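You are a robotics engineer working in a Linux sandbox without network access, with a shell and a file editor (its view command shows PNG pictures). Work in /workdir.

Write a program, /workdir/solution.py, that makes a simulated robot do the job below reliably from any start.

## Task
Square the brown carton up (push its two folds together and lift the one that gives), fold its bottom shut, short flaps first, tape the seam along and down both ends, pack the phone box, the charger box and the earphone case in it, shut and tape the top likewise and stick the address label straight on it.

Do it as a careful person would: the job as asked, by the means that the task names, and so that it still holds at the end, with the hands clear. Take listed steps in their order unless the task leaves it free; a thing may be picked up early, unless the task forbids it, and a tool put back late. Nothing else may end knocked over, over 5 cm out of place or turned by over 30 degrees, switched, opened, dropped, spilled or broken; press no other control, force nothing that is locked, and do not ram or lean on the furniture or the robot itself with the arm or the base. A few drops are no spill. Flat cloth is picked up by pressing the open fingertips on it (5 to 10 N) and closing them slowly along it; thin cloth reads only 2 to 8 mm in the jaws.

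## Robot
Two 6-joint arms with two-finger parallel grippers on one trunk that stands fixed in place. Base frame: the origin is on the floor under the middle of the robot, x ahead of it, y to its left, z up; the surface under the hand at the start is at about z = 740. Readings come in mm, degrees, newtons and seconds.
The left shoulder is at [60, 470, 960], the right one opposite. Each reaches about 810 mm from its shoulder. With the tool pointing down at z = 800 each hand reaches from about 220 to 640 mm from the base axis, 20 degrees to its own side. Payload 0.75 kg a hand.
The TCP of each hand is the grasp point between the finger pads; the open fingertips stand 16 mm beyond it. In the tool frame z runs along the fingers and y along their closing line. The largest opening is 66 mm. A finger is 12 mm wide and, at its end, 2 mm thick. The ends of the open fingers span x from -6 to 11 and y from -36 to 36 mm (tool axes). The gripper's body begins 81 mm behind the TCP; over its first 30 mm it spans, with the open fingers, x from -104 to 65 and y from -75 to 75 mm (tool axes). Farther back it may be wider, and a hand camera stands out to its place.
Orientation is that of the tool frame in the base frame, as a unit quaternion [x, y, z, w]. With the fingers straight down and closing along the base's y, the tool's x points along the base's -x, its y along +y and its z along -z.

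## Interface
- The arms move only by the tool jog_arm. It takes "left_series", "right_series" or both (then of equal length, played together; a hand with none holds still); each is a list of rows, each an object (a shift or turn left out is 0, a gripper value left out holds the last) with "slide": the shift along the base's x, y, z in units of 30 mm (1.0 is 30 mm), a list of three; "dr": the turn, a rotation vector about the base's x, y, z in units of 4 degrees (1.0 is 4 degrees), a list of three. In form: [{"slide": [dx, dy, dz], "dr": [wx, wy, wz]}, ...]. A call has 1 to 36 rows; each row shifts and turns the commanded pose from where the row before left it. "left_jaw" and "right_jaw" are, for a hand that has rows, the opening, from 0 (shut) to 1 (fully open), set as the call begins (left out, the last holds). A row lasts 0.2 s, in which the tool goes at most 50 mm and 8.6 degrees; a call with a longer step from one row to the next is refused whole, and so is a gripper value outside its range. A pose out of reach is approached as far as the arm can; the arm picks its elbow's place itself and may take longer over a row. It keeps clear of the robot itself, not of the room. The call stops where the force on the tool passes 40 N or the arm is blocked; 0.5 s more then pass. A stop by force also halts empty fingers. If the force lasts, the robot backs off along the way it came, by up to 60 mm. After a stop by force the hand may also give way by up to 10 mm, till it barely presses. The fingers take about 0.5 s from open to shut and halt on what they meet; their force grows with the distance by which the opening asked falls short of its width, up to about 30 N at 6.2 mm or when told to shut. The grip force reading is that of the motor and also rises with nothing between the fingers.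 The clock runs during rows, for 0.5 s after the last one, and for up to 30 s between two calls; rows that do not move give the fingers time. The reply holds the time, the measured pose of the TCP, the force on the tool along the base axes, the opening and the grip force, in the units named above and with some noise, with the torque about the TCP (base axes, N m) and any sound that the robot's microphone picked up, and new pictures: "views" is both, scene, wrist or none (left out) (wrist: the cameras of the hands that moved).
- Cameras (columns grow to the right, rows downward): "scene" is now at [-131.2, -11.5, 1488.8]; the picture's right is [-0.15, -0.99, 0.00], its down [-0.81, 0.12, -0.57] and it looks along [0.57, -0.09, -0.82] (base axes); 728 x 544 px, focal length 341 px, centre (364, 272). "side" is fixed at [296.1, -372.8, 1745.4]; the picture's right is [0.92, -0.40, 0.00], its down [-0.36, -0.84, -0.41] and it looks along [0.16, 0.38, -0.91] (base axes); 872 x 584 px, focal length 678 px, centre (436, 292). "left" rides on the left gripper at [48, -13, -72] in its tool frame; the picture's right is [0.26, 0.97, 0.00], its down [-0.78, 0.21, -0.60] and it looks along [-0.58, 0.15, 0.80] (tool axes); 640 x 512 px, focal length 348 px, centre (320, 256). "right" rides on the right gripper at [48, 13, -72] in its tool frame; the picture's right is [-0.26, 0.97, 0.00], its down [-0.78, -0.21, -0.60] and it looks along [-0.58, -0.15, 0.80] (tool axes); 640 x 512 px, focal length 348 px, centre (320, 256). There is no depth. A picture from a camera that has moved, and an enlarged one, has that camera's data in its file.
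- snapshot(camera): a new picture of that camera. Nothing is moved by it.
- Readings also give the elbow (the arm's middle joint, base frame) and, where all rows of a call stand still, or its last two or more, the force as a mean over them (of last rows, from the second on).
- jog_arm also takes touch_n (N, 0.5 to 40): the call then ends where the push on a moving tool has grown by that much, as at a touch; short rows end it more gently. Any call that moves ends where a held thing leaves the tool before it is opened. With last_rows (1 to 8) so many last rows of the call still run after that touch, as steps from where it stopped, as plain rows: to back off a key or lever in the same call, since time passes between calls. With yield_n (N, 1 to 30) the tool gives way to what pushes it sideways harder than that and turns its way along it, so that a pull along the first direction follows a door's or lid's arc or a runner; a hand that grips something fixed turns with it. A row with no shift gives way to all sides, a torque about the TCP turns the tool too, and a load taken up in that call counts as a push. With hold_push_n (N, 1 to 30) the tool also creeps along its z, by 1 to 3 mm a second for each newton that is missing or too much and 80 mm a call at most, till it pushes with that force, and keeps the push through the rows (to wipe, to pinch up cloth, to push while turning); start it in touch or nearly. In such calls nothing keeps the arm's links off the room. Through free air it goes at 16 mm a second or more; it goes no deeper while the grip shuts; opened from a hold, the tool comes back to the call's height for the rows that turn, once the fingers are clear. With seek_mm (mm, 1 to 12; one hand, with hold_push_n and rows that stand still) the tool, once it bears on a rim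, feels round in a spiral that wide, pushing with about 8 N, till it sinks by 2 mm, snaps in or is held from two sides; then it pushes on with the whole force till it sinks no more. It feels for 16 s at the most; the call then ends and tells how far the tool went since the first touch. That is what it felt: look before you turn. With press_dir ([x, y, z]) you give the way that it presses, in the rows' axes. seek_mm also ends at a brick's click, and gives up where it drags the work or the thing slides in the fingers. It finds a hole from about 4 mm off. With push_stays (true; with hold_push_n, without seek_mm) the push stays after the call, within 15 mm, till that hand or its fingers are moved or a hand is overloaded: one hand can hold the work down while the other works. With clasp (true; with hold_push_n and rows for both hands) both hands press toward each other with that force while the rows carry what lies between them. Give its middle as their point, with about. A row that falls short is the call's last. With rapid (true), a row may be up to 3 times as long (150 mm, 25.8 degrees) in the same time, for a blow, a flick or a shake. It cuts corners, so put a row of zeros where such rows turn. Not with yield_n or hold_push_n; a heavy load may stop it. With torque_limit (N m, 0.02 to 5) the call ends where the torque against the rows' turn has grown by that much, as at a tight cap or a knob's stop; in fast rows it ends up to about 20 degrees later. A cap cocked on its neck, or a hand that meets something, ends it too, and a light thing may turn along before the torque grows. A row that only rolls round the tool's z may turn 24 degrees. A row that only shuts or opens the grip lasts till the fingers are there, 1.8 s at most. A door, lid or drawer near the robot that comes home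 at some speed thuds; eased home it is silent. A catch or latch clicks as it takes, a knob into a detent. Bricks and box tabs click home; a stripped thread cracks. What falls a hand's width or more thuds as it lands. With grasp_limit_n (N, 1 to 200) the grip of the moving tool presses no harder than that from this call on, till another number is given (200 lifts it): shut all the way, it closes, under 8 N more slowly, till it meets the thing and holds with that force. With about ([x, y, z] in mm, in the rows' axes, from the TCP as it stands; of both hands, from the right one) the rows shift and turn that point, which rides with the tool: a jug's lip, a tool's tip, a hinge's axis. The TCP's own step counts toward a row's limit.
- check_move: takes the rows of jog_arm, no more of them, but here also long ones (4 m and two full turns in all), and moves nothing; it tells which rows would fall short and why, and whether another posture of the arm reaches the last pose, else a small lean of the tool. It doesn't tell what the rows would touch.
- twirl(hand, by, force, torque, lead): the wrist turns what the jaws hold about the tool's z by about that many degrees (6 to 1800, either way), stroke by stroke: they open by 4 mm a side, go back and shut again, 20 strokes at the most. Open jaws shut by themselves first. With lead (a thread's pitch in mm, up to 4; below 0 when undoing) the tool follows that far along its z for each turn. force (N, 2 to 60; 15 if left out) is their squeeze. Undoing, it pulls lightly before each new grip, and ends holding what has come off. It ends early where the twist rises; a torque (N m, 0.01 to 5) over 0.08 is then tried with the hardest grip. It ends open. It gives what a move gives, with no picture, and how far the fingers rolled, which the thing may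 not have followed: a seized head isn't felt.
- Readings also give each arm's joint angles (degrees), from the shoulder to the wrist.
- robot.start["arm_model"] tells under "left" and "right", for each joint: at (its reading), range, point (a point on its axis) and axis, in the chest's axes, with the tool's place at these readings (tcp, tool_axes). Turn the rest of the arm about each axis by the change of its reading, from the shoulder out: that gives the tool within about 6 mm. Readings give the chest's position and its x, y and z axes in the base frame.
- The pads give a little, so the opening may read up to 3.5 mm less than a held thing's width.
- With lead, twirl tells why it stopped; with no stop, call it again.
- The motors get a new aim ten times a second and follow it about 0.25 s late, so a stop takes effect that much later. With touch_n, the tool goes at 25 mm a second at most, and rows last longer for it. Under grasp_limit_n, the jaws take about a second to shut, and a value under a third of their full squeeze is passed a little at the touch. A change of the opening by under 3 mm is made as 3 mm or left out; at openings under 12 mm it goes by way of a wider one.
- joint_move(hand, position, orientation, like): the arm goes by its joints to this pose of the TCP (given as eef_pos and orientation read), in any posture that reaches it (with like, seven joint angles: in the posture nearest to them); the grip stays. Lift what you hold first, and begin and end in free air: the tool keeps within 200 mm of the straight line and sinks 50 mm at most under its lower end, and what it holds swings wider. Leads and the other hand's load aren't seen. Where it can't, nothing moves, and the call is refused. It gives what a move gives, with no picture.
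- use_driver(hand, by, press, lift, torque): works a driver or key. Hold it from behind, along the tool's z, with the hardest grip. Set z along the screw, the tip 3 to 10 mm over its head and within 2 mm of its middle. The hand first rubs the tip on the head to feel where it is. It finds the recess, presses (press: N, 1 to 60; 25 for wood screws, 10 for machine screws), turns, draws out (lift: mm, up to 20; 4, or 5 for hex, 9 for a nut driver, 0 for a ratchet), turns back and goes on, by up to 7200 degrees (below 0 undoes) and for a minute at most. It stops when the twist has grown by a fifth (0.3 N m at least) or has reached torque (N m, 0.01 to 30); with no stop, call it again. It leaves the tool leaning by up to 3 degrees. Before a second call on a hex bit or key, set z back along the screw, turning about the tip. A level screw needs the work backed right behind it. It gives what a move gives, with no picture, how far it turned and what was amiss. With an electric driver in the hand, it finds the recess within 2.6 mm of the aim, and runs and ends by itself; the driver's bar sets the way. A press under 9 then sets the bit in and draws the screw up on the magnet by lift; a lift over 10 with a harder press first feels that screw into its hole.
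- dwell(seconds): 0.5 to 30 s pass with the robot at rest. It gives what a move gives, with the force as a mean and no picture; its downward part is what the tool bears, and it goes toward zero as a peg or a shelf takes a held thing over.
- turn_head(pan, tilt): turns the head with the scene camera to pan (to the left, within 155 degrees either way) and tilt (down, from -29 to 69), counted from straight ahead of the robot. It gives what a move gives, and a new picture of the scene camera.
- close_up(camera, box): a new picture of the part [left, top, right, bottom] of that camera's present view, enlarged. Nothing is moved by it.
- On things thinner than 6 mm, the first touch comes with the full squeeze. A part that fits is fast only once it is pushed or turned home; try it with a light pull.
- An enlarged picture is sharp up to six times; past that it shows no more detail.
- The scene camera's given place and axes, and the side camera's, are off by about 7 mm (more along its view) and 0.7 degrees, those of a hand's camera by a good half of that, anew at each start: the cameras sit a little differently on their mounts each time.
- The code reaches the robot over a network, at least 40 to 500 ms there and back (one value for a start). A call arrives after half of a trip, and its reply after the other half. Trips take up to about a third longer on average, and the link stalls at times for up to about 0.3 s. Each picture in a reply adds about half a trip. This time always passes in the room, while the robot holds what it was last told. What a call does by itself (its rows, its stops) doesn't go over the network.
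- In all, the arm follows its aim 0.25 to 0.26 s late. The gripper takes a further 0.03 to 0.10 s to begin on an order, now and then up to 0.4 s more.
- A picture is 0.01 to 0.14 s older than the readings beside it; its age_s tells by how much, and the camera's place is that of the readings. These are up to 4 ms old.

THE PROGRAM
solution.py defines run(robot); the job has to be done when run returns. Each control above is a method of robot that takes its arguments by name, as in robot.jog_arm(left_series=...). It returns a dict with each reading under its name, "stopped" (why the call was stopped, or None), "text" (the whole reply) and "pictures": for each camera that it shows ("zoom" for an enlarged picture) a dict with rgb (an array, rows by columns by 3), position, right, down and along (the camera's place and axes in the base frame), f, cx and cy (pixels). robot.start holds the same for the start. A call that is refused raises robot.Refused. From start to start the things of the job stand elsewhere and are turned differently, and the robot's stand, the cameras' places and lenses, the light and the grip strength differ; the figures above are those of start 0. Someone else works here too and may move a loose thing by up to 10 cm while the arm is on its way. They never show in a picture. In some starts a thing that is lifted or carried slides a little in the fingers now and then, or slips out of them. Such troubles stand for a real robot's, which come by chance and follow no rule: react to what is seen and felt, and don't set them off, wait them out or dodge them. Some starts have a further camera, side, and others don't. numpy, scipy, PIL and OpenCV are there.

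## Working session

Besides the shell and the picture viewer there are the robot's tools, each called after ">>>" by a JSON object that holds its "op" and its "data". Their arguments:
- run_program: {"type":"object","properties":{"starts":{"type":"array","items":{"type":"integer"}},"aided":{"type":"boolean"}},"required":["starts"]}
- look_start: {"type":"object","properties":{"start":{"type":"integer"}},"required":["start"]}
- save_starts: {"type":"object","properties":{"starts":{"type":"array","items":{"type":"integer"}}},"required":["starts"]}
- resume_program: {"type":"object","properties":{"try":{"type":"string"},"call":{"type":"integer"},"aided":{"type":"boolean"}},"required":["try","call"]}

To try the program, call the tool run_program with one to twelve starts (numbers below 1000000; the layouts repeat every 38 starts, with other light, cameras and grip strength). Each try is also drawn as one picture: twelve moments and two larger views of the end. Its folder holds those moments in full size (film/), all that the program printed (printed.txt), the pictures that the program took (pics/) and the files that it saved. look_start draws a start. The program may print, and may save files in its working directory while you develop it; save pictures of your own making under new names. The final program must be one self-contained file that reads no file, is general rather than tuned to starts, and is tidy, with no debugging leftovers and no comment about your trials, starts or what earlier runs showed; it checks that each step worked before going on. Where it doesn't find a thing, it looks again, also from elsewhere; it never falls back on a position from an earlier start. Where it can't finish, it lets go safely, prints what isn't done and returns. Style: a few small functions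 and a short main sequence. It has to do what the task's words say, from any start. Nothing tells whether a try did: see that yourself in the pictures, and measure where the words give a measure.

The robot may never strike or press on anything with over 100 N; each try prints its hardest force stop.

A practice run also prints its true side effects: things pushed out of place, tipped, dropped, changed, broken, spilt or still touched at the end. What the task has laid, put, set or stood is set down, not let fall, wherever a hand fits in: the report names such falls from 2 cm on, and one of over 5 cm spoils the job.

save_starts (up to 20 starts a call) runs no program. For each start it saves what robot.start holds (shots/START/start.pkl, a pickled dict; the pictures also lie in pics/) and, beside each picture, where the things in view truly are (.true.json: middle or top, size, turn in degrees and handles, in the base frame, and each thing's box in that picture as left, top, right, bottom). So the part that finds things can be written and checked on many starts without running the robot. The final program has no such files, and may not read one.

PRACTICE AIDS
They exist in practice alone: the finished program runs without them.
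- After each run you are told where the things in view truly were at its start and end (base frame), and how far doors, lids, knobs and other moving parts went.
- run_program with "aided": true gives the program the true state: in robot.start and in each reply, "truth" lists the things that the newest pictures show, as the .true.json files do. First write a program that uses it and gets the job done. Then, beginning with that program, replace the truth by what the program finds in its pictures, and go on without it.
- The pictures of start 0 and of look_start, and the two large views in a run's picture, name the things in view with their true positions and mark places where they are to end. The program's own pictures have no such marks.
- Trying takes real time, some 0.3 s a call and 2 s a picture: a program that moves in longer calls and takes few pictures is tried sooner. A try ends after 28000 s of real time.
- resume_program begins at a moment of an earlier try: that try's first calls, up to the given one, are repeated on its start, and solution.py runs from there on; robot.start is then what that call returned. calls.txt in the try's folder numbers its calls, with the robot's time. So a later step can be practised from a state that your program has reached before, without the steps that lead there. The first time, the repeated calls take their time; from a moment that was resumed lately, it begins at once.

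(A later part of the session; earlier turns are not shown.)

```bash
cd /workdir && cat src/scene.py src/square.py
```

```text
# ---------------------------------------------------------------- where things are

# A standing carton: the middle of its upper rim, at the height of the long flaps' hinges, the way of its seam,
# how far it is off square, how far its upper flaps are folded in, from the side that the seam points to on, and whether tape holds them.
Box = namedtuple('Box', 'top along skew flaps taped', defaults=(0.0, UPRIGHT, False))
# A lying carton: the middle of its lower right edge, the way to its left fold, and how far it is open.
Tube = namedtuple('Tube', 'corner along opening')
LONG_SIDES, SHORT_SIDES = (90, 270), (0, 180)       # in degrees from the way of the seam
SIDES = LONG_SIDES + SHORT_SIDES
SURE = {'phone box': 0.33, 'charger box': 0.33, 'earphone case': 0.28, 'label': 0.33, 'tape gun': 0.3, 'held gun': 0.2,
        'fallen gun': 0.25, 'carton': 0.26}


def block_round(gun, margin=0):
    return Thing(at_height(gun.p + gun.R @ vec(-141, 51, 0), TABLE), gun.R[:, 0], (307 + 2 * margin, 125 + 2 * margin, 58))


class Scene:
    """Where the things of the job were last seen."""

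    def __init__(self):
        self.edge = self.mat = self.carton = self.tube = self.box = self.gun = self.gun_home = self.label = None
        self.goods, self.misses, self.side = {}, [], -600

    @property
    def feeder(self):
        return [self.label, Thing(self.label.centre + 26 * self.label.along, self.label.along, (120, 122, 75))] if self.label else []

    @property
    def wall(self):
        return Thing(vec(0, self.side - 516, TABLE), X, (4000, 1000, 2000))

    def obstacles(self):
        return [thing for thing in (self.carton, self.gun and block_round(self.gun), *self.feeder, *self.goods.values()) if thing]

    def note(self, name, values):
        centre, along = vec(*values[:2], TABLE), level(values[2])
        if name == 'tape gun':
            self.gun = lying_gun(GUN_HUB, *values)
        elif name == 'label':
            self.label = Thing(centre, along, SIZES[name])
        else:
            self.goods[name] = Thing(centre, along, SIZES[name])

    def note_tube(self, x, y, yaw, opening):
        along, overhang, height = level(yaw), SHORT * cos(opening), SHORT * sin(opening) + 2 * CARD
        self.box, self.tube = None, Tube(vec(x, y, TABLE) + along * (overhang - LONG / 2), along, opening)
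        self.carton = Thing(vec(x, y, TABLE) + along * overhang / 2, along, (LONG + abs(overhang), WALL + 2 * FLAP, height))

    def note_box(self, box):
        rise, spread = FLAP * cos(min(map(abs, box.flaps))), -FLAP * sin(min(0, *box.flaps))
        self.box, self.carton = box, Thing(at_height(box.top, TABLE), box.along, (LONG + 8, SHORT + 8 + 2 * spread, box.top[2] - TABLE + rise + 2))


def make_sure(rig, name, point, radius, match_in):
    """Looks, if need be again and from elsewhere, till the views give a good match; gives its values."""
    for views in views_of(rig, point, radius):
        match = match_in(views)
        if match.score > SURE[name]:
            return match.values
    raise Trouble(f'the {name} is nowhere to be seen')


def find(rig, name, near=None):
    """Finds a good, the label or the tape gun: near a place, or else wherever such a thing may lie."""
    def look_within(middle, reach):
        rig.scene.note(name, make_sure(rig, name, vec(*middle, TABLE + 30), max(reach) + 110,
                                       lambda views: search(views, KINDS[name], vec(*middle, 0), reach, swing)))

    *area, swing = {'label': ((610, 110), (170, 200), 50), 'tape gun': ((520, -500), (170, 170), 50)}.get(name, ((450, 10), (220, 290), 90))
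    if near is not None:
        with suppress(Trouble):
            return look_within(near[:2], (125, 125))
    look_within(*area)


def find_fallen_gun(rig):
    """Finds the tape gun where it belongs, or else by its handle, whichever way round and up it has come to lie."""
    def model(values, eye):
        return gun_at(lying_gun(GUN_HANDLE, *values), eye)

    def match_in(views):
        views = [view.without(rig.scene.carton) for view in views]
        x, y, yaw = search(views, HANDLE, middle, (230, 300), 90).values
        options = [(vec(x, y, yaw + about, upturned), 36, 8) for about, upturned in product((0, 180), (0, 1))] + [(at_home, 70, 35)]
        return max((locate(views, model, [guess], (reach, reach), swing, 5, 2, vec(10, 10, 5, 0.1)) for guess, reach, swing in options),
                   key=lambda match: match.score)

    home, middle = rig.scene.gun_home, vec(460, -370, 0)
    at_home = vec(*(home.p + home.R @ GUN_HANDLE)[:2], yaw_of(home.R[:, 0]), 0)
    rig.scene.gun = lying_gun(GUN_HANDLE, *make_sure(rig, 'fallen gun', middle + TABLE * Z, 400, match_in))
    return rig.scene.gun


def confirm(rig, arm, name, centre, along):
    """Looks from a hand at a thing that it is about to take; tells whether it is still there, and notes just where."""
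    views = [look(rig, arm.camera)]
    match = locate(views, KINDS[name].model, [vec(*centre[:2], yaw_of(along))], (10, 10), 8, 4, 1)
    if match.score > 0.7 * SURE[name]:
        rig.scene.note(name, match.values)
    return match.score > 0.7 * SURE[name]


def match_flat(views):
    values, score = locate(views, LYING, [vec(420, -240, 90)], (190, 210), 110, 10, 5)
    return Match(np.r_[values, 2], score)


def roof_of(tube):
    """The middle of the lying carton's upper wall."""
    return tube.corner + tube.along * (LONG / 2 - SHORT * cos(tube.opening)) + Z * (SHORT * sin(tube.opening) + 1.5 * CARD)


def match_tube(views, tube, reach, swing):
    """The best match of the lying carton, however far it is open, within reach and swing of where it is expected."""
    spread = vec(10, 10, 5, 8)
    guesses = [vec(*roof_of(tube._replace(opening=opening))[:2], yaw_of(tube.along), opening) for opening in (2, 30, 55, 88)]
    values = locate(views, LYING, guesses, reach, swing, 8, 1, spread).values
    return refine(views, LYING, tune(views, LYING, values, 3, np.arange(2, 110, 3)), spread)


def find_flat(rig):
    rig.scene.note_tube(*make_sure(rig, 'carton', vec(430, -170, TABLE), 400, match_flat))


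def find_tube(rig):
    tube = rig.scene.tube
    rig.scene.note_tube(*make_sure(rig, 'carton', tube.corner + 35 * tube.along + 60 * Z, 290, lambda views: match_tube(views, tube, (45, 70), 16)))


def match_box(views, box, reach, swing, sides=SIDES, skews=(-7, 0, 7)):
    """The best match of the standing carton, within reach and swing of where it is expected; the flaps on these sides may stand anyhow."""
    model, spread = BOTTOM_UP if box.top[2] > TABLE + WALL + FLAP / 2 else TOP_UP, vec(10, 10, 5, 5, 8, 8, 8, 8)
    guesses = [vec(*box.top[:2], yaw_of(box.along), box.skew + skew, *box.flaps) for skew in skews]
    values = locate(views, model, guesses, (reach, reach), swing, 7, 2, spread).values
    expected = refine(views, model, values, spread)
    values = tune(views, model, values, 3, values[3] + steps(9, 3))
    for side in sides:
        if side % 180 or min(values[5::2]) < 70:
            values = tune(views, model, values, 4 + side // 90, np.arange(-42, 91, 4) if side % 180 else np.arange(-10, 103, 4))
    return max(expected, refine(views, model, values, spread), key=lambda match: match.score)


def find_box(rig, box, *sides, reach=28, swing=12):
    """Finds the standing carton, which is expected as given, and how far the flaps on these sides are folded in."""
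    def match_in(views):
        match = match_box(views, box, reach, swing, sides, (0,))
        for enough, wider in ((0.31, 35), (SURE['carton'], 90)):
            if match.score < enough:
                match = max(match, match_box(views, box, 120, wider, () if box.taped else SIDES), key=lambda match: match.score)
        return match

    x, y, yaw, skew, *flaps = make_sure(rig, 'carton', box.top - 20 * Z, 190 + reach, match_in)
    rig.scene.note_box(Box(vec(x, y, box.top[2]), level(yaw), skew, tuple(flaps), box.taped))
    return rig.scene.box


def find_loose_carton(rig):
    """Finds the carton, whose flaps are still straight, whether it lies flat, lies open or stands."""
    def match_in(views):
        return max(match_flat(views), match_tube(views, Tube(middle - 35 * Y, Y, 2), (130, 150), 45), match_box(views, box, 130, 90, ()),
                   key=lambda match: match.score)

    middle = vec(410, -170, TABLE)
    box = Box(middle + vec(0, 50, FLAP + WALL), level(125))
    x, y, yaw, *more = make_sure(rig, 'carton', middle + 60 * Z, 400, match_in)
    if len(more) == 1:
        rig.scene.note_tube(x, y, yaw, *more)
    else:
        rig.scene.note_box(Box(vec(x, y, box.top[2]), level(yaw), more[0], tuple(more[1:])))


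def survey(rig):
    rig.retire()
    rig.scene.edge, rig.scene.mat, rig.scene.side = bare_wood(look(rig, rig.head))
    for name in KINDS:
        find(rig, name)
    find_flat(rig)
# ---------------------------------------------------------------- squaring up

SEAM = level(137)       # how the seam runs while the carton is worked on
FLAT = 10               # up to this opening the carton counts as flat


def work_spot(scene):
    """Where the carton stands, within reach of both hands, while its bottom is shut."""
    return vec(max(372, scene.edge + 68), -106, TABLE)


def packing_spot(scene):
    x = work_spot(scene)[0]
    return vec(x, -SHOULDER[1] - math.sqrt(638 ** 2 - (x - SHOULDER[0]) ** 2), TABLE)


def flat_goal(scene):
    """Where the flat carton is squared up: on the table, and with room for a hand between it and the tape gun."""
    return vec(max(375, scene.edge + 70), max(-190, (scene.gun.p + scene.gun.R @ GUN_HANDLE)[1] + 340), TABLE)


def ramp(x, *points):
    """Piecewise linear in x, through points given as x, y, x, y, ..."""
    return float(np.interp(x, points[::2], points[1::2]))


def in_step(moments):
    """A list of {arm: pose} as {arm: list of poses}."""
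    return {arm: [moment[arm] for moment in moments] for arm in moments[0]}


def drag_paths(arm, stops):
    """The paths of a hand's fingertips on those points of the flat carton that it reaches at all stops."""
    paths = []
    for length, width in product(np.linspace(-160, 160, 9), np.linspace(-100, 100, 5)):
        points = [centre + along * length + cross(along, Z) * width + 12 * Z for centre, along in stops]
        home = arm.homeward(points[0])
        options = ([Pose(p, leaning(home, lean, x=home)) for p in points] for lean in (12, 25, 34, 41, 47))
        paths += islice((path for path in options if all(pose.p[0] > 290 and arm.reaches(pose) for pose in path)), 1)
    return paths


def plan_drag(rig, flat, goal):
    """Paths for both hands that take the flat carton as far toward its goal as they can; else one for the right hand."""
    def merit(paths):
        points = np.array([[pose.p for pose in path] for path in paths])
        apart = points[0] - points[-1]
        return min(norm(apart[0]), 300) - norm(points[:, 0].mean(0) - flat.centre) - 1000 * (apart[:, 1].min() < 170)

    swing = wrap(90 - yaw_of(flat.along))
    for arms, part in product((rig.arms, [rig.right]), (1, 0.7, 0.5, 0.3)):
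        stops = [(flat.centre + (goal - flat.centre) * s, turn(Z, swing * s) @ flat.along) for s in np.linspace(0, part, 6)]
        best = max(product(*(drag_paths(arm, stops) for arm in arms)), key=merit, default=None)
        if best and (len(arms) == 1 or merit(best) > 0):
            return dict(zip(arms, best))
    raise Trouble('the flat carton is out of reach')


def drag_flat(rig, paths, press):
    """Slides the flat carton along under the fingertips."""
    rig.swing({arm: arm.raised(path[0], 100) for arm, path in paths.items()}, jaws={arm: 0 for arm in paths})
    rig.reach({arm: shifted(path[0], 12 * Z) for arm, path in paths.items()})
    rig.move({arm: shifted(path[0], ZERO, -press * Z) for arm, path in paths.items()}, speed=8)
    rig.move({arm: [shifted(b, ZERO, 1.6 * (b.p - a.p) / max(norm(b.p - a.p), 4) - press * Z) for a, b in zip(path, path[1:])]
              for arm, path in paths.items()}, speed=12)
    rig.move({arm: [path[-1], arm.raised(path[-1], 100)] for arm, path in paths.items()})


def at_folds(rig, corner, along, angle=0.0, tilt=0.0, force=0.0, out=0.0, up=0.0):
    """Both hands at the folds of the tube that is open by angle and stands on its lower corner, tilted."""
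    left = corner + LONG * (along * cos(tilt) + Z * sin(tilt))
    right = corner + SHORT * (Z * sin(angle - tilt) - along * cos(angle - tilt))
    push = force * unit(left - right)
    lean_left, lean_right = ramp(left[2] - TABLE, 5, 29, 45, 48), ramp(angle, 7, 28, 40, 40)
    return {rig.left: Pose(left + along * out + Z * up, leaning(along, lean_left, x=cross(Z, along)), -push * min(1, tilt / 4)),
            rig.right: Pose(right - along * (out + 5) + Z * (up + 3), leaning(-along, lean_right, x=-along), push)}


def squeeze_open(rig, tube):
    """Pushes the folds together, lifting the right one, until the tube is bent well past square."""
    def hands(*state, **offsets):
        return {arm: shifted(pose, errors[arm], pose.force) for arm, pose in at_folds(rig, corner, along, *state, **offsets).items()}

    (left, right), (corner, along, opening) = rig.arms, tube
    start, errors = opening if opening > FLAT else 0, dict.fromkeys(rig.arms, ZERO)
    rig.swing(hands(start, out=13, up=90), jaws={left: 0, right: 30})
    rig.reach(hands(start, out=13, up=40))
    rig.move(hands(start, out=13, up=9), speed=15)
    if start:
        rig.feel({left: -Z})
        errors = {left: left.pose.p - hands()[left].p, right: 13 * along}
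        rig.move({right: hands(start, 0, 3)[right]}, speed=5)
    else:
        rig.feel({left: -Z, right: -Z})
        hover = Pose(right.pose.p + 0.5 * Z, right.target.R)
        rig.move({right: [hover, shifted(hover, along * ((left.pose.p - hover.p) @ along - LONG - SHORT + 8))]}, speed=6)
        rig.move({right: Pose(right.pose.p, hover.R, 10 * along)}, speed=4)
        errors = {arm: arm.pose.p - pose.p for arm, pose in hands().items()}
        for angle, force in ((3, 13), (7, 14), (7, 26), (15, 15)):
            rig.move({right: hands(angle, 0, force)[right]}, speed=5)
    rig.move(in_step([hands(angle, ramp(angle, max(15, start), 0, 125, 35), ramp(angle, 30, 11, 60, 5))
                      for angle in (22, 30, 50, 70, 90, 110, 128) if angle > start]), speed=8)
    rig.wait(60)
    rig.move(in_step([hands(120, 22, 2), hands(108, 11), hands(92, 4), hands(85, 2, out=5)]), speed=8)
    rig.move(hands(90, out=40, up=40), speed=12)
    rig.move({arm: shifted(arm.target, vec(0, 50 * arm.side, 150)) for arm in rig.arms})


def stand_on_top_flaps(rig, tube, spot):
    """Takes the lying tube by its upper bottom flap and stands it bottom up."""
    hand, along, away = rig.right, tube.along, cross(tube.along, Z)
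    pinch = roof_of(tube) - away * (WALL / 2 + FLAP - 34)
    height = WALL + 2 * FLAP - 34

    def pitched(degrees):
        return frame(away * cos(degrees) - Z * sin(degrees), x=-along)

    R = pitched(28)
    before = Pose(pinch - 75 * R[:, 2], R)
    rig.swing({hand: shifted(before, 60 * Z)}, jaws={hand: 66})
    rig.reach({hand: before})
    rig.move({hand: Pose(pinch - 8 * Z, R)}, speed=15)
    rig.move({hand: Pose(pinch + 8 * Z, R)}, jaws={hand: 0}, speed=4, rest=2)
    hanging = vec(392, -110, TABLE + height + 30)
    rig.move({hand: [Pose(pinch + (hanging - pinch) * s + Z * 50 * sin(180 * s), pitched(28 + 62 * s))
                     for s in np.linspace(0.1, 1, 10)]}, speed=15)
    start, swing = hanging - away * SHORT / 2, wrap(yaw_of(-SEAM) - yaw_of(along))
    path = [Pose(start + (at_height(spot, start[2]) - start) * s + turn(Z, swing * s) @ away * (SHORT + CARD) / 2,
                 turn(Z, swing * s) @ pitched(90)) for s in np.linspace(0.1, 1, 10)]
    rig.reach({hand: path})
    rig.move({hand: shifted(path[-1], -32 * Z, -Z)}, speed=6)
    rig.grip(hand, 40)
    rig.move({hand: shifted(path[-1], 60 * Z)}, speed=15)
    return Box(at_height(spot, TABLE + FLAP + WALL), SEAM, -6)


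def line_flat_up(rig):
    """Brings the flat carton to where it is squared up."""
    goal = flat_goal(rig.scene)
    for press in (5, 7, 9, 11, 11, 11, 11):
        flat = rig.scene.carton
        if norm(flat.centre - goal) < 14 and abs(wrap(yaw_of(flat.along) - 90)) < 5:
            return
        drag_flat(rig, plan_drag(rig, flat, goal), press)
        find_flat(rig)
    raise Trouble('the flat carton does not slide')


def square_up(rig):
    scene = rig.scene
    for _ in range(4):
        if scene.box or scene.tube.opening > 75:
            break
        for _ in range(2 if scene.tube.opening < FLAT else 0):
            clear_the_way(rig, zones_in_use(scene))
            line_flat_up(rig)
        squeeze_open(rig, scene.tube)
        find_tube(rig)
    else:
        raise Trouble('the carton does not open')
    if not scene.box:
        box = stand_on_top_flaps(rig, scene.tube, work_spot(scene))
        scene.carton = with_spread_flaps(box.top, box.along)
        find_box(rig, box, reach=60, swing=25)
```

```bash
cd /workdir && cat src/goods.py src/flaps.py
```

```text
# ---------------------------------------------------------------- goods

FLOOR, OVER_FLAPS, GOOD_WEIGHT = TABLE + 7, TABLE + 220, 1.0
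# Where each good goes in the carton: how far along the seam, how far beyond it, and at what height it comes to rest.
STOWAGE = {'phone box': (-26, 34, FLOOR), 'charger box': (-18, -37, FLOOR), 'earphone case': (-5, 30, FLOOR + 34)}
HUES = {'phone box': 0.045, 'charger box': 0.145, 'earphone case': 0.09}     # by how much each stands out from the card at least
# A hand with its fingers either side of a good, tipped by lean toward the good's length and by slant about it.
Grip = namedtuple('Grip', 'arm good lean slant', defaults=(0,))


def gap(thing, others):
    """The least room on the table between a thing, which may be at many places, and others."""
    rooms = []
    for other in others:
        axes = np.array([way for along in (thing.along, other.along) for way in (along, cross(Z, along))])
        extents = np.abs(axes @ axes.T) @ vec(*thing.size[:2], *other.size[:2]) / 2
        rooms.append((np.abs((thing.centre - other.centre) @ axes.T) - extents).max(-1))
    return np.min(rooms, axis=0)


def aspects(good):
    """A good as it lies for a hand that comes from either end, or from either side if the jaws span its length."""
    length, width, height = good.size
    turned = Thing(good.centre, cross(Z, good.along), (width, length, height))
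    return [aspect._replace(along=aspect.along * way) for aspect in [good, turned][:1 + (length < 60)] for way in (1, -1)]


def pose_for(grip):
    good, lean = grip.good, grip.lean
    height = max(6 + lean / 8 + abs(grip.slant) / 2, good.size[2] - 18)
    return Pose(at_height(good.centre, TABLE + height), turn(good.along, grip.slant) @ leaning(good.along, lean, x=good.along))


def usable(grip, others):
    low = pose_for(grip)
    poses, opening = (low, shifted(low, 50 * Z)), min(66, grip.good.size[1] + 16)
    return all(map(grip.arm.reaches, poses)) and all(grip.arm.clearance(pose, others, opening) > 3 for pose in poses)


def grips_on(rig, good, others, leans=(20, 28, 10, 38, 45), slants=(0, 10, -10, 16, -16)):
    """The ways to grip a good where it lies, the handiest first, except those that have missed."""
    options = (Grip(arm, aspect, lean, slant) for slant in slants if good.size[1] < 55 or not slant
               for lean in leans for aspect in aspects(good) for arm in rig.arms if aspect.along @ arm.homeward(good.centre) > -0.4)
    return (grip for grip in options if usable(grip, others) and not any(row_count(pose_for(grip), miss, 8, 6) == 1 for miss in rig.scene.misses))


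def as_seen(grip, good):
    """The same grip on a good that lies a little otherwise."""
    return grip._replace(good=max(aspects(good), key=lambda aspect: aspect.along @ grip.good.along))


def take(rig, name, grip):
    """Grips a good and gives the grip it is held with; None if that did not work out."""
    arm, width = grip.arm, grip.good.size[1]
    rig.retire(rig.arms[arm is rig.left])
    rig.swing({arm: arm.raised(shifted(pose_for(grip), 45 * grip.good.along), 100)}, jaws={arm: width + 16})
    for height in (50, 25):
        if not confirm(rig, arm, name, *rig.scene.goods[name][:2]):
            break
        grip = as_seen(grip, rig.scene.goods[name])
        rig.reach({arm: shifted(pose_for(grip), height * Z)}, speed=15)
    else:
        pose = pose_for(grip)
        rig.move({arm: shifted(pose, 7 * Z)}, speed=6)
        if arm.lag()[2] > -7:
            rig.move({arm: pose}, speed=6)
            rig.grip(arm, 0, grasp_limit_n=18)
            if abs(arm.width + 1.5 - width) < 6:
                del rig.scene.goods[name]
                arm.hold(arm.pose, GOOD_WEIGHT, [(pose.R.T @ grip.good.along * way * grip.good.size[0] / 3, 25) for way in (-1, 1)])
                return grip
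            rig.grip(arm, 66, grasp_limit_n=200)
        rig.scene.misses.append(pose)
    rig.move({arm: arm.raised(arm.target, 70)})
    return None


def put_down(rig, name, grip):
    arm, pose = grip.arm, pose_for(grip)
    rig.move({arm: arm.raised(arm.target, 50)})
    rig.swing({arm: arm.raised(pose, 100)})
    rig.reach({arm: shifted(pose, 25 * Z)})
    rig.move({arm: shifted(pose, -2 * Z)}, speed=8)
    arm.release()
    rig.grip(arm, grip.good.size[1] + 14, grasp_limit_n=200)
    rig.scene.goods[name] = grip.good
    rig.move({arm: [shifted(pose, 50 * Z), arm.raised(pose, 120)]})


def lies_in_carton(rig, name):
    """Looks into the open carton for the hue of a good."""
    def stands_out(view):
        places, contrast = contrasts(view, kind._replace(tint=kind.tint - np.mean(kind.tint)), box.top, (110, 110))
        inside = np.all(np.abs((places - box.top[:2]) @ np.c_[box.along, cross(Z, box.along)][:2]) < (85, 52), axis=-1); inlook(rig,name,view,contrast[inside].max())
        return contrast[inside].max()

    box, kind = rig.scene.box, KINDS[name]
    return any(stands_out(views[-1]) > HUES[name] for views in views_of(rig, box.top - 40 * Z, 180))


def stow(rig, name, grip):
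    """Lowers the held good into the carton, with the hand slanted so that it fits between the flaps."""
    def pose(part, height):
        slant = -0.43 * aside * part
        p = at_height(box.top, height + source.p[2] - TABLE + width / 2 * abs(sin(slant)))
        return Pose(p + t * ramp(part, 0.3, -15, 1, along) + cross(t, Z) * aside * part, turn(t, slant) @ leaning(t, 28, x=t))

    arm, source, width = grip.arm, pose_for(grip), grip.good.size[1]
    rig.move({arm: arm.raised(source, OVER_FLAPS - source.p[2])})
    box = find_box(rig, rig.scene.box)
    t, (along, aside, floor) = box.along, STOWAGE[name]
    inside = [pose(0.3, box.top[2] + 20), pose(0.5, box.top[2] - 16), pose(1, max(floor + 10, FLOOR + 46)), pose(1, floor - 2)]
    above = arm.raised(inside[0], OVER_FLAPS - inside[0].p[2])
    rig.swing({arm: above})
    rig.reach({arm: inside[0]}, speed=15); psee(rig,'0',name,box,arm)
    rig.move({arm: inside[1:]}, speed=8); psee(rig,'in',name,box,arm)
    arm.release()
    rig.grip(arm, width + 8, grasp_limit_n=200)
    rig.move({arm: inside[-2::-1] + [above]}, speed=12); psee(rig,'out',name,box,arm)


def with_spread_flaps(centre, along):
    return Thing(at_height(centre, TABLE), along, (LONG + 10, SHORT + 80, WALL + FLAP + 4))


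def zones_in_use(scene):
    """Where the carton and the hands will be before the goods are packed."""
    flat, goal = scene.carton, flat_goal(scene)
    sweep = [Thing(flat.centre + (goal - flat.centre) * s, turn(Z, wrap(90 - yaw_of(flat.along)) * s) @ flat.along, flat.size)
             for s in np.linspace(0.2, 1, 5)]
    return sweep + [Thing(goal, Y, (400, 260)), Thing(goal + 215 * Y, Y, (90, 50)), Thing(work_spot(scene) + 15 * SEAM, SEAM, (290, 190))]


class Clearing:
    """Plans how to shift the goods out of the zones in use, to places from which they can be packed."""

    def __init__(self, rig, in_use):
        self.rig, self.scene = rig, (scene := rig.scene)
        self.in_use, self.box = in_use, scene.carton if scene.box else with_spread_flaps(packing_spot(scene), SEAM)
        self.spots = np.array([(x, y, TABLE) for x in scene.edge + np.arange(30, 350, 10) for y in np.arange(-400, scene.mat, 10)
                               if norm((x, -abs(y)) - SHOULDER[:2]) < 610])
        self.bounds = [Thing(vec(scene.edge - 500, 0, TABLE), X, (1000, 4000)), Thing(vec(0, scene.mat + 520, TABLE), X, (4000, 1000)),
                       block_round(scene.gun, 40)]

    def packable(self, name, goods, leans=(28, 20, 38)):
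        later = [goods[other] for other in list(STOWAGE)[list(STOWAGE).index(name) + 1:]]
        return any(grips_on(self.rig, goods[name], later + self.scene.feeder + [self.box], leans, (0,)))

    def untidiness(self, goods):
        return sum(2 if gap(good, self.in_use) < -2 else not self.packable(name, goods) for name, good in goods.items())

    def shifts(self, name, goods):
        """Grips to take a good with and to put it down with: at the nearest free place, the foremost and the hindmost."""
        good, others = goods[name], [goods[other] for other in goods if other != name] + self.scene.feeder
        sources = list(islice(grips_on(self.rig, good, others + [self.scene.carton]), 8))
        places = []
        for along in (good.along, X, Y, level(45), level(135)):
            anywhere = Thing(self.spots, along, good.size)
            free = (gap(anywhere, self.in_use + self.bounds + [self.scene.carton]) > 7) & (gap(anywhere, others) > 15)
            places += [Thing(spot, along, good.size) for spot in self.spots[free]]
        for order in (lambda p: norm(p - good.centre), lambda p: p[0] - p[1] / 4, lambda p: -p[0] - p[1]):
            options = ((source, Grip(source.arm, aspect, source.lean), place)
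                       for place in sorted(places if sources else [], key=lambda place: order(place.centre))
                       if self.packable(name, {**goods, name: place}, (28, 20))
                       for source in sources for aspect in aspects(place) if aspect.size == source.good.size)
            yield from islice((option for option in options if usable(option[1], others + [self.scene.carton])), 1)

    def plan(self):
        """The fewest shifts, as (name, grip to take, grip to put down), that leave the goods as tidy as can be."""
        trials = [([], self.scene.goods)]
        best, least = [], math.inf
        for moves, goods in trials:
            untidiness = self.untidiness(goods)
            if untidiness < least:
                best, least = moves, untidiness
            if not least:
                break
            for name in [name for name in goods if all(name != move[0] for move in moves)]:
                trials += [(moves + [(name, source, goal)], {**goods, name: place}) for source, goal, place in self.shifts(name, goods)]
        return best


def fetch(rig, name, grip, deliver):
    """Picks a good up and delivers it; after trouble it is set down where it was. Gives the place where to look for it."""
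    arm = grip.arm
    try:
        if grip := take(rig, name, grip):
            rig.move({arm: shifted(arm.target, 50 * Z)}, speed=15)
            deliver(grip)
    except Dropped:
        rig.move({arm: arm.raised(arm.target, max(0, OVER_FLAPS - arm.target.p[2]))}, jaws={arm: 50}, grasp_limit_n=200)
    except Trouble:
        if arm.load:
            rig.move({arm: arm.raised(arm.target, 80)})
            put_down(rig, name, grip)
        raise
    return arm.pose.p


def clear_the_way(rig, in_use):
    for _ in range(8):
        moves = Clearing(rig, in_use).plan()
        if not moves:
            break
        name, source, goal = moves[0]
        find(rig, name, fetch(rig, name, source, lambda grip: put_down(rig, name, goal)))


def pack_good(rig, name):
    scene = rig.scene
    place = scene.goods[name].centre if name in scene.goods else None
    for _ in range(6):
        if name not in scene.goods and lies_in_carton(rig, name):
            return
        spread_long_flaps(rig)
        find(rig, name, place)
        others = [good for other, good in scene.goods.items() if other != name] + scene.feeder + [scene.carton]
        if grip := next(grips_on(rig, scene.goods[name], others, (28, 20, 38, 24, 33)), None):
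            place = fetch(rig, name, grip, lambda grip: stow(rig, name, grip))
            find_box(rig, scene.box)
        else:
            clear_the_way(rig, [scene.carton])
            place = scene.goods[name].centre
    raise Trouble(f'the {name} cannot be picked up')
# ---------------------------------------------------------------- flaps

SPREAD = -30    # how the long flaps stand while the carton is packed


def hinge_of(box, side):
    """The middle of the hinge of the flap on one side (degrees from the seam), and the way that its wall faces."""
    square, skewed = turn(Z, side) @ box.along, turn(Z, side + box.skew) @ box.along
    if side % 180:
        return box.top + skewed * (SHORT + CARD) / 2, square
    return box.top + square * (LONG + CARD) / 2 - 4 * Z, skewed


def with_flaps(box, angle, *sides):
    return box._replace(flaps=tuple(angle if 90 * i in sides else flap for i, flap in enumerate(box.flaps)))


def moved_to(box, spot, part=1.0):
    """The carton this part of the way to a spot, and to having its seam run as it should."""
    return box._replace(top=box.top + at_height(spot - box.top, 0) * part,
                        along=turn(Z, wrap(yaw_of(SEAM) - yaw_of(box.along)) * part) @ box.along)


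def pinching(box, side, angle, radius, shift, R):
    """A hand round a flap that is folded in by angle; it is shifted along the hinge, and lies as R at the upright flap."""
    hinge, outward = hinge_of(box, side)
    tilt = turn(cross(outward, Z), angle)
    return Pose(hinge + shift + tilt @ Z * radius, tilt @ R)


def on_flap(box, side, angle, radius, R, gap=0.0, moment=0.0):
    """Fingertips on the outside of a flap that is folded in by angle, bearing on it with this moment."""
    hinge, outward = hinge_of(box, side)
    normal = Z * sin(angle) + outward * cos(angle)
    clear = CARD / 2 + 6 * abs(R[:, 0] @ normal) + gap
    return Pose(hinge + (Z * cos(angle) - outward * sin(angle)) * radius + normal * clear, R, -normal * moment / radius)


def flap_grip(rig, box, side, angle, radius=44):
    """A hand round the flap on one side, as {arm: pose}."""
    arm, way, shift, lean = (rig.left, 0, 72, 38) if side % 180 else (rig.right, 90 + box.skew, -33, 25)
    toward = turn(Z, way) @ box.along
    return {arm: pinching(box, side, angle, radius, toward * shift, leaning(toward, lean, x=toward))}


def bend_flap(rig, box, goal, side, bend):
    """Pinches a flap, draws the carton to its goal, bends the flap in and lets it spring back.

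    A fresh crease is so stiff that a push would only skew or shift the carton.
    """
    start = box.flaps[side // 90]
    (arm, above), = flap_grip(rig, box, side, start, 115).items()
    rig.swing({arm: above}, jaws={arm: 60})
    rig.reach(flap_grip(rig, box, side, start), speed=15)
    rig.grip(arm, 0)
    rig.move(in_step([flap_grip(rig, goal, side, angle) for angle in np.linspace(start, bend, 5)]), speed=12, rest=3); flaps(rig,'bent',arm.width)
    rig.move(flap_grip(rig, goal, side, bend / 2), speed=15)
    rig.grip(arm, 30)
    rig.move(in_step([flap_grip(rig, goal, side, bend / 2, 100), flap_grip(rig, goal, side, 15, 125)]))


def break_creases(rig, spot, *sides):
    """Bends these flaps in till they stay a little that way, and brings the carton to its spot."""
    for side in sides:
        for _ in range(3):
            box, bend = rig.scene.box, 50 if side % 180 else 58
            if box.flaps[side // 90] > 13:
                break
            bend_flap(rig, box, moved_to(box, spot), side, bend)
            find_box(rig, with_flaps(moved_to(box, spot), bend / 2, side), side)
        else:
            raise Trouble('a flap does not bend')


def on_short_flap(box, arm, angle, radius, twist=0.0, **bearing):
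    R = leaning(box.along * arm.side, ramp(angle, 60, 19 + 5 * arm.side, 135, 14, 160, 4), x=turn(Z, twist) @ box.along)
    return on_flap(box._replace(skew=0), 90 - 90 * arm.side, angle, radius, R, **bearing)


def push_short_flaps(rig, box, depths):
    """Folds both short flaps in at once with open fingers, then creases them to these angles, so that they stay down."""
    def hands(angle, radius, **bearing):
        return {arm: on_short_flap(box, arm, min(angle, depth), radius, **bearing) for arm, depth in zip(rig.arms, depths)}

    def creasing(angle, **bearing):
        return hands(angle, 32, twist=-28, **bearing)       # twisted, the hands fit between the long flaps

    rig.swing({arm: arm.raised(pose, 45) for arm, pose in hands(0, 55, gap=15).items()}, jaws={rig.left: 66, rig.right: 66})
    rig.reach(hands(0, 55, gap=15))
    rig.move(in_step([hands(angle, 55, moment=3.2 * (angle - 15)) for angle in (15, 40, 65, 90)]), speed=12, rest=2); flaps(rig,'level')
    rig.move(in_step([hands(65, 55), hands(40, 55, gap=6)]), speed=15)
    rig.reach(creasing(40, gap=6), jaws={rig.left: 0, rig.right: 0}, rest=2)
    rig.move(in_step([creasing(angle, moment=min(3.2 * (angle - 40), 200)) for angle in (65, 90, 115, 135, max(depths))]), speed=12); flaps(rig,'deep')
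    rig.wait(25)
    rig.move(in_step([creasing(135), creasing(110), creasing(70), creasing(45, gap=30)]), speed=15)


def fold_short_flaps(rig, spot, rests):
    """A crease springs back to six tenths of its deepest bend; the short flaps must rest low, or the long ones jam on them."""
    def lacking():
        return np.subtract(rests, rig.scene.box.flaps[::2])

    depths = np.divide(rests, 0.6) + 8
    for _ in range(4):
        if lacking().max() < 0:
            break
        break_creases(rig, spot, *SHORT_SIDES)
        push_short_flaps(rig, rig.scene.box, depths)
        find_box(rig, with_flaps(rig.scene.box._replace(skew=0), 92, *SHORT_SIDES), *SHORT_SIDES)
        depths = depths + np.clip(lacking() / 0.6 + 4, -10, 10)
    if lacking().max() > 4:
        raise Trouble('the short flaps do not stay down')


def on_long_flap(box, arm, angle, gap=0.0, moment=0.0):
    """Shut fingers on the long flap of this hand."""
    toward = unit(cross(box.along, Z) + box.along) * arm.side
    radius = ramp(angle, 30, 52, 54, 63, 70, 63, 90, 54)
    return on_flap(box, 180 + 90 * arm.side, angle, radius, leaning(toward, 55, x=toward), gap, moment)


def push_long_flaps(rig, *arms):
    """Folds in the long flaps of these hands against the spring of their creases, and leaves the hands pressing on them."""
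    box = rig.scene.box
    rests = {arm: box.flaps[2 + arm.side] for arm in arms}

    def hands(angle, gap=0.0):
        return {arm: on_long_flap(box, arm, angle, gap, np.clip(10 * (angle - rest), 0, 320)) for arm, rest in rests.items()}

    start = min(rests.values())
    rig.swing(hands(start - 25, 35), jaws={arm: 0 for arm in arms})
    rig.reach(hands(start - 15, 10)); flaps(rig,'before')
    for angles in np.array_split(np.linspace(start, 90, 10)[1:], 3): rig.move(in_step([hands(angle) for angle in angles]), speed=12); flaps(rig,angles[-1])
    rig.move({arm: arm.target._replace(force=-11 * Z) for arm in arms}, rest=2); flaps(rig,'pressed')
    if max(abs(arm.lag()[2]) for arm in arms) > 14:
        raise Trouble('a long flap does not go down under the fingers')
    rig.wait(10)


def across_seam(box):
    """The left hand's open fingers on both long flaps."""
    return Pose(box.top + box.along * 58 + 6 * Z, leaning(box.along, 45, x=box.along))


def press_on(rig, pose, opening):
    """Takes the left hand off where it is, and holds the flaps down with it at this pose."""
    left = rig.left
    rig.move({left: [shifted(left.target, ZERO), shifted(left.target, 30 * Z)]}, speed=15)
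    rig.swing({left: shifted(pose, 75 * Z)}, jaws={left: opening})
    rig.reach({left: shifted(pose, 60 * Z)})
    rig.move({left: [shifted(pose, ZERO, -4 * Z), shifted(pose, ZERO, -14 * Z)]}, speed=10)


def hold_shut(rig):
    """Lets the left hand take both long flaps over, which frees the right one."""
    (left, right), box = rig.arms, find_box(rig, rig.scene.box._replace(flaps=SHUT), *LONG_SIDES)
    if left.busy:
        rig.move({left: [on_long_flap(box, left, angle, gap) for angle, gap in ((70, 0), (50, 5), (55, 25))]}, speed=15)
    press_on(rig, across_seam(box), 66); flaps(rig,'across')
    if right.busy:
        rig.move({right: [on_long_flap(box, right, 90), on_long_flap(box, right, 70, 70)]})
    if min(find_box(rig, box._replace(flaps=SHUT), *LONG_SIDES).flaps[1::2]) < 76:
        raise Trouble('the long flaps do not shut')


def fold_bottom(rig):
    spot = work_spot(rig.scene)
    fold_short_flaps(rig, spot, (91, 91))
    break_creases(rig, spot, 270, 90)
    push_long_flaps(rig, *rig.arms)


def on_end_wall(box, height, force=0.0):
    """The right hand's shut fingers across the end wall's edge, where their tips hold the short flap down."""
    near = cross(Z, box.along)
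    toward = unit(0.4 * near - box.along)
    return Pose(hinge_of(box, 180)[0] + box.along * 26 + near * 22 + Z * (height - 4), leaning(toward, 52, x=toward), -force * Z)


def fold_top(rig):
    """The long flaps go in one by one: the goods leave the right short flap too high for them unless it is held down."""
    left, right = rig.arms
    fold_short_flaps(rig, work_spot(rig.scene), (91, 73))
    box = rig.scene.box
    rig.swing({right: on_end_wall(box, 70)}, jaws={right: 0})
    rig.reach({right: on_end_wall(box, 30)})
    rig.move({right: [on_end_wall(box, 0, 3), on_end_wall(box, 0, 12)]}, speed=10); flaps(rig,'held')
    break_creases(rig, box.top, 270)
    push_long_flaps(rig, left)
    rig.move({right: [on_end_wall(box, 0), on_end_wall(box, 90)]})
    find_box(rig, with_flaps(rig.scene.box, 90, 270), *SIDES)
    push_long_flaps(rig, right)


def spread_long_flaps(rig):
    """Draws the open carton to where it is packed and bends both long flaps out, to make room for a hand."""
    def pose(arm, where, angle=None, radius=44):
        toward, angle = where.along * arm.side, where.flaps[2 + arm.side] if angle is None else angle
        return pinching(where, 180 + 90 * arm.side, angle, radius, toward * 25, leaning(toward, 25, x=where.along))

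    spot = packing_spot(rig.scene)
    for _ in range(3):
        box, goal = rig.scene.box, moved_to(rig.scene.box, spot)
        if max(box.flaps[1::2]) < -15 and norm(box.top - goal.top) < 20 and box.along @ SEAM > cos(8):
            return
        for arm, where in ((rig.right, box), (rig.left, goal)):
            rig.swing({arm: pose(arm, where, radius=115)}, jaws={arm: 60})
            rig.reach({arm: pose(arm, where)}, speed=15)
            rig.grip(arm, 0)
            rig.reach({arm: [pose(arm, moved_to(where, spot, part)) for part in np.linspace(0.1, 1, 10)]}, speed=12); flaps(rig,'drawn')
        rig.move({arm: [pose(arm, goal, angle) for angle in np.linspace(box.flaps[2 + arm.side], -62, 6)] for arm in rig.arms}, speed=12, rest=10); flaps(rig,'bent')
        rig.move({arm: pose(arm, goal, SPREAD) for arm in rig.arms}, speed=15)
        rig.move({arm: arm.target for arm in rig.arms}, jaws={arm: 30 for arm in rig.arms}, rest=3)
        rig.move({arm: [pose(arm, goal, SPREAD, 100), pose(arm, goal, -15, 135)] for arm in rig.arms})
        find_box(rig, with_flaps(goal, SPREAD, *LONG_SIDES), *LONG_SIDES)
    raise Trouble('the long flaps do not stay spread')
```

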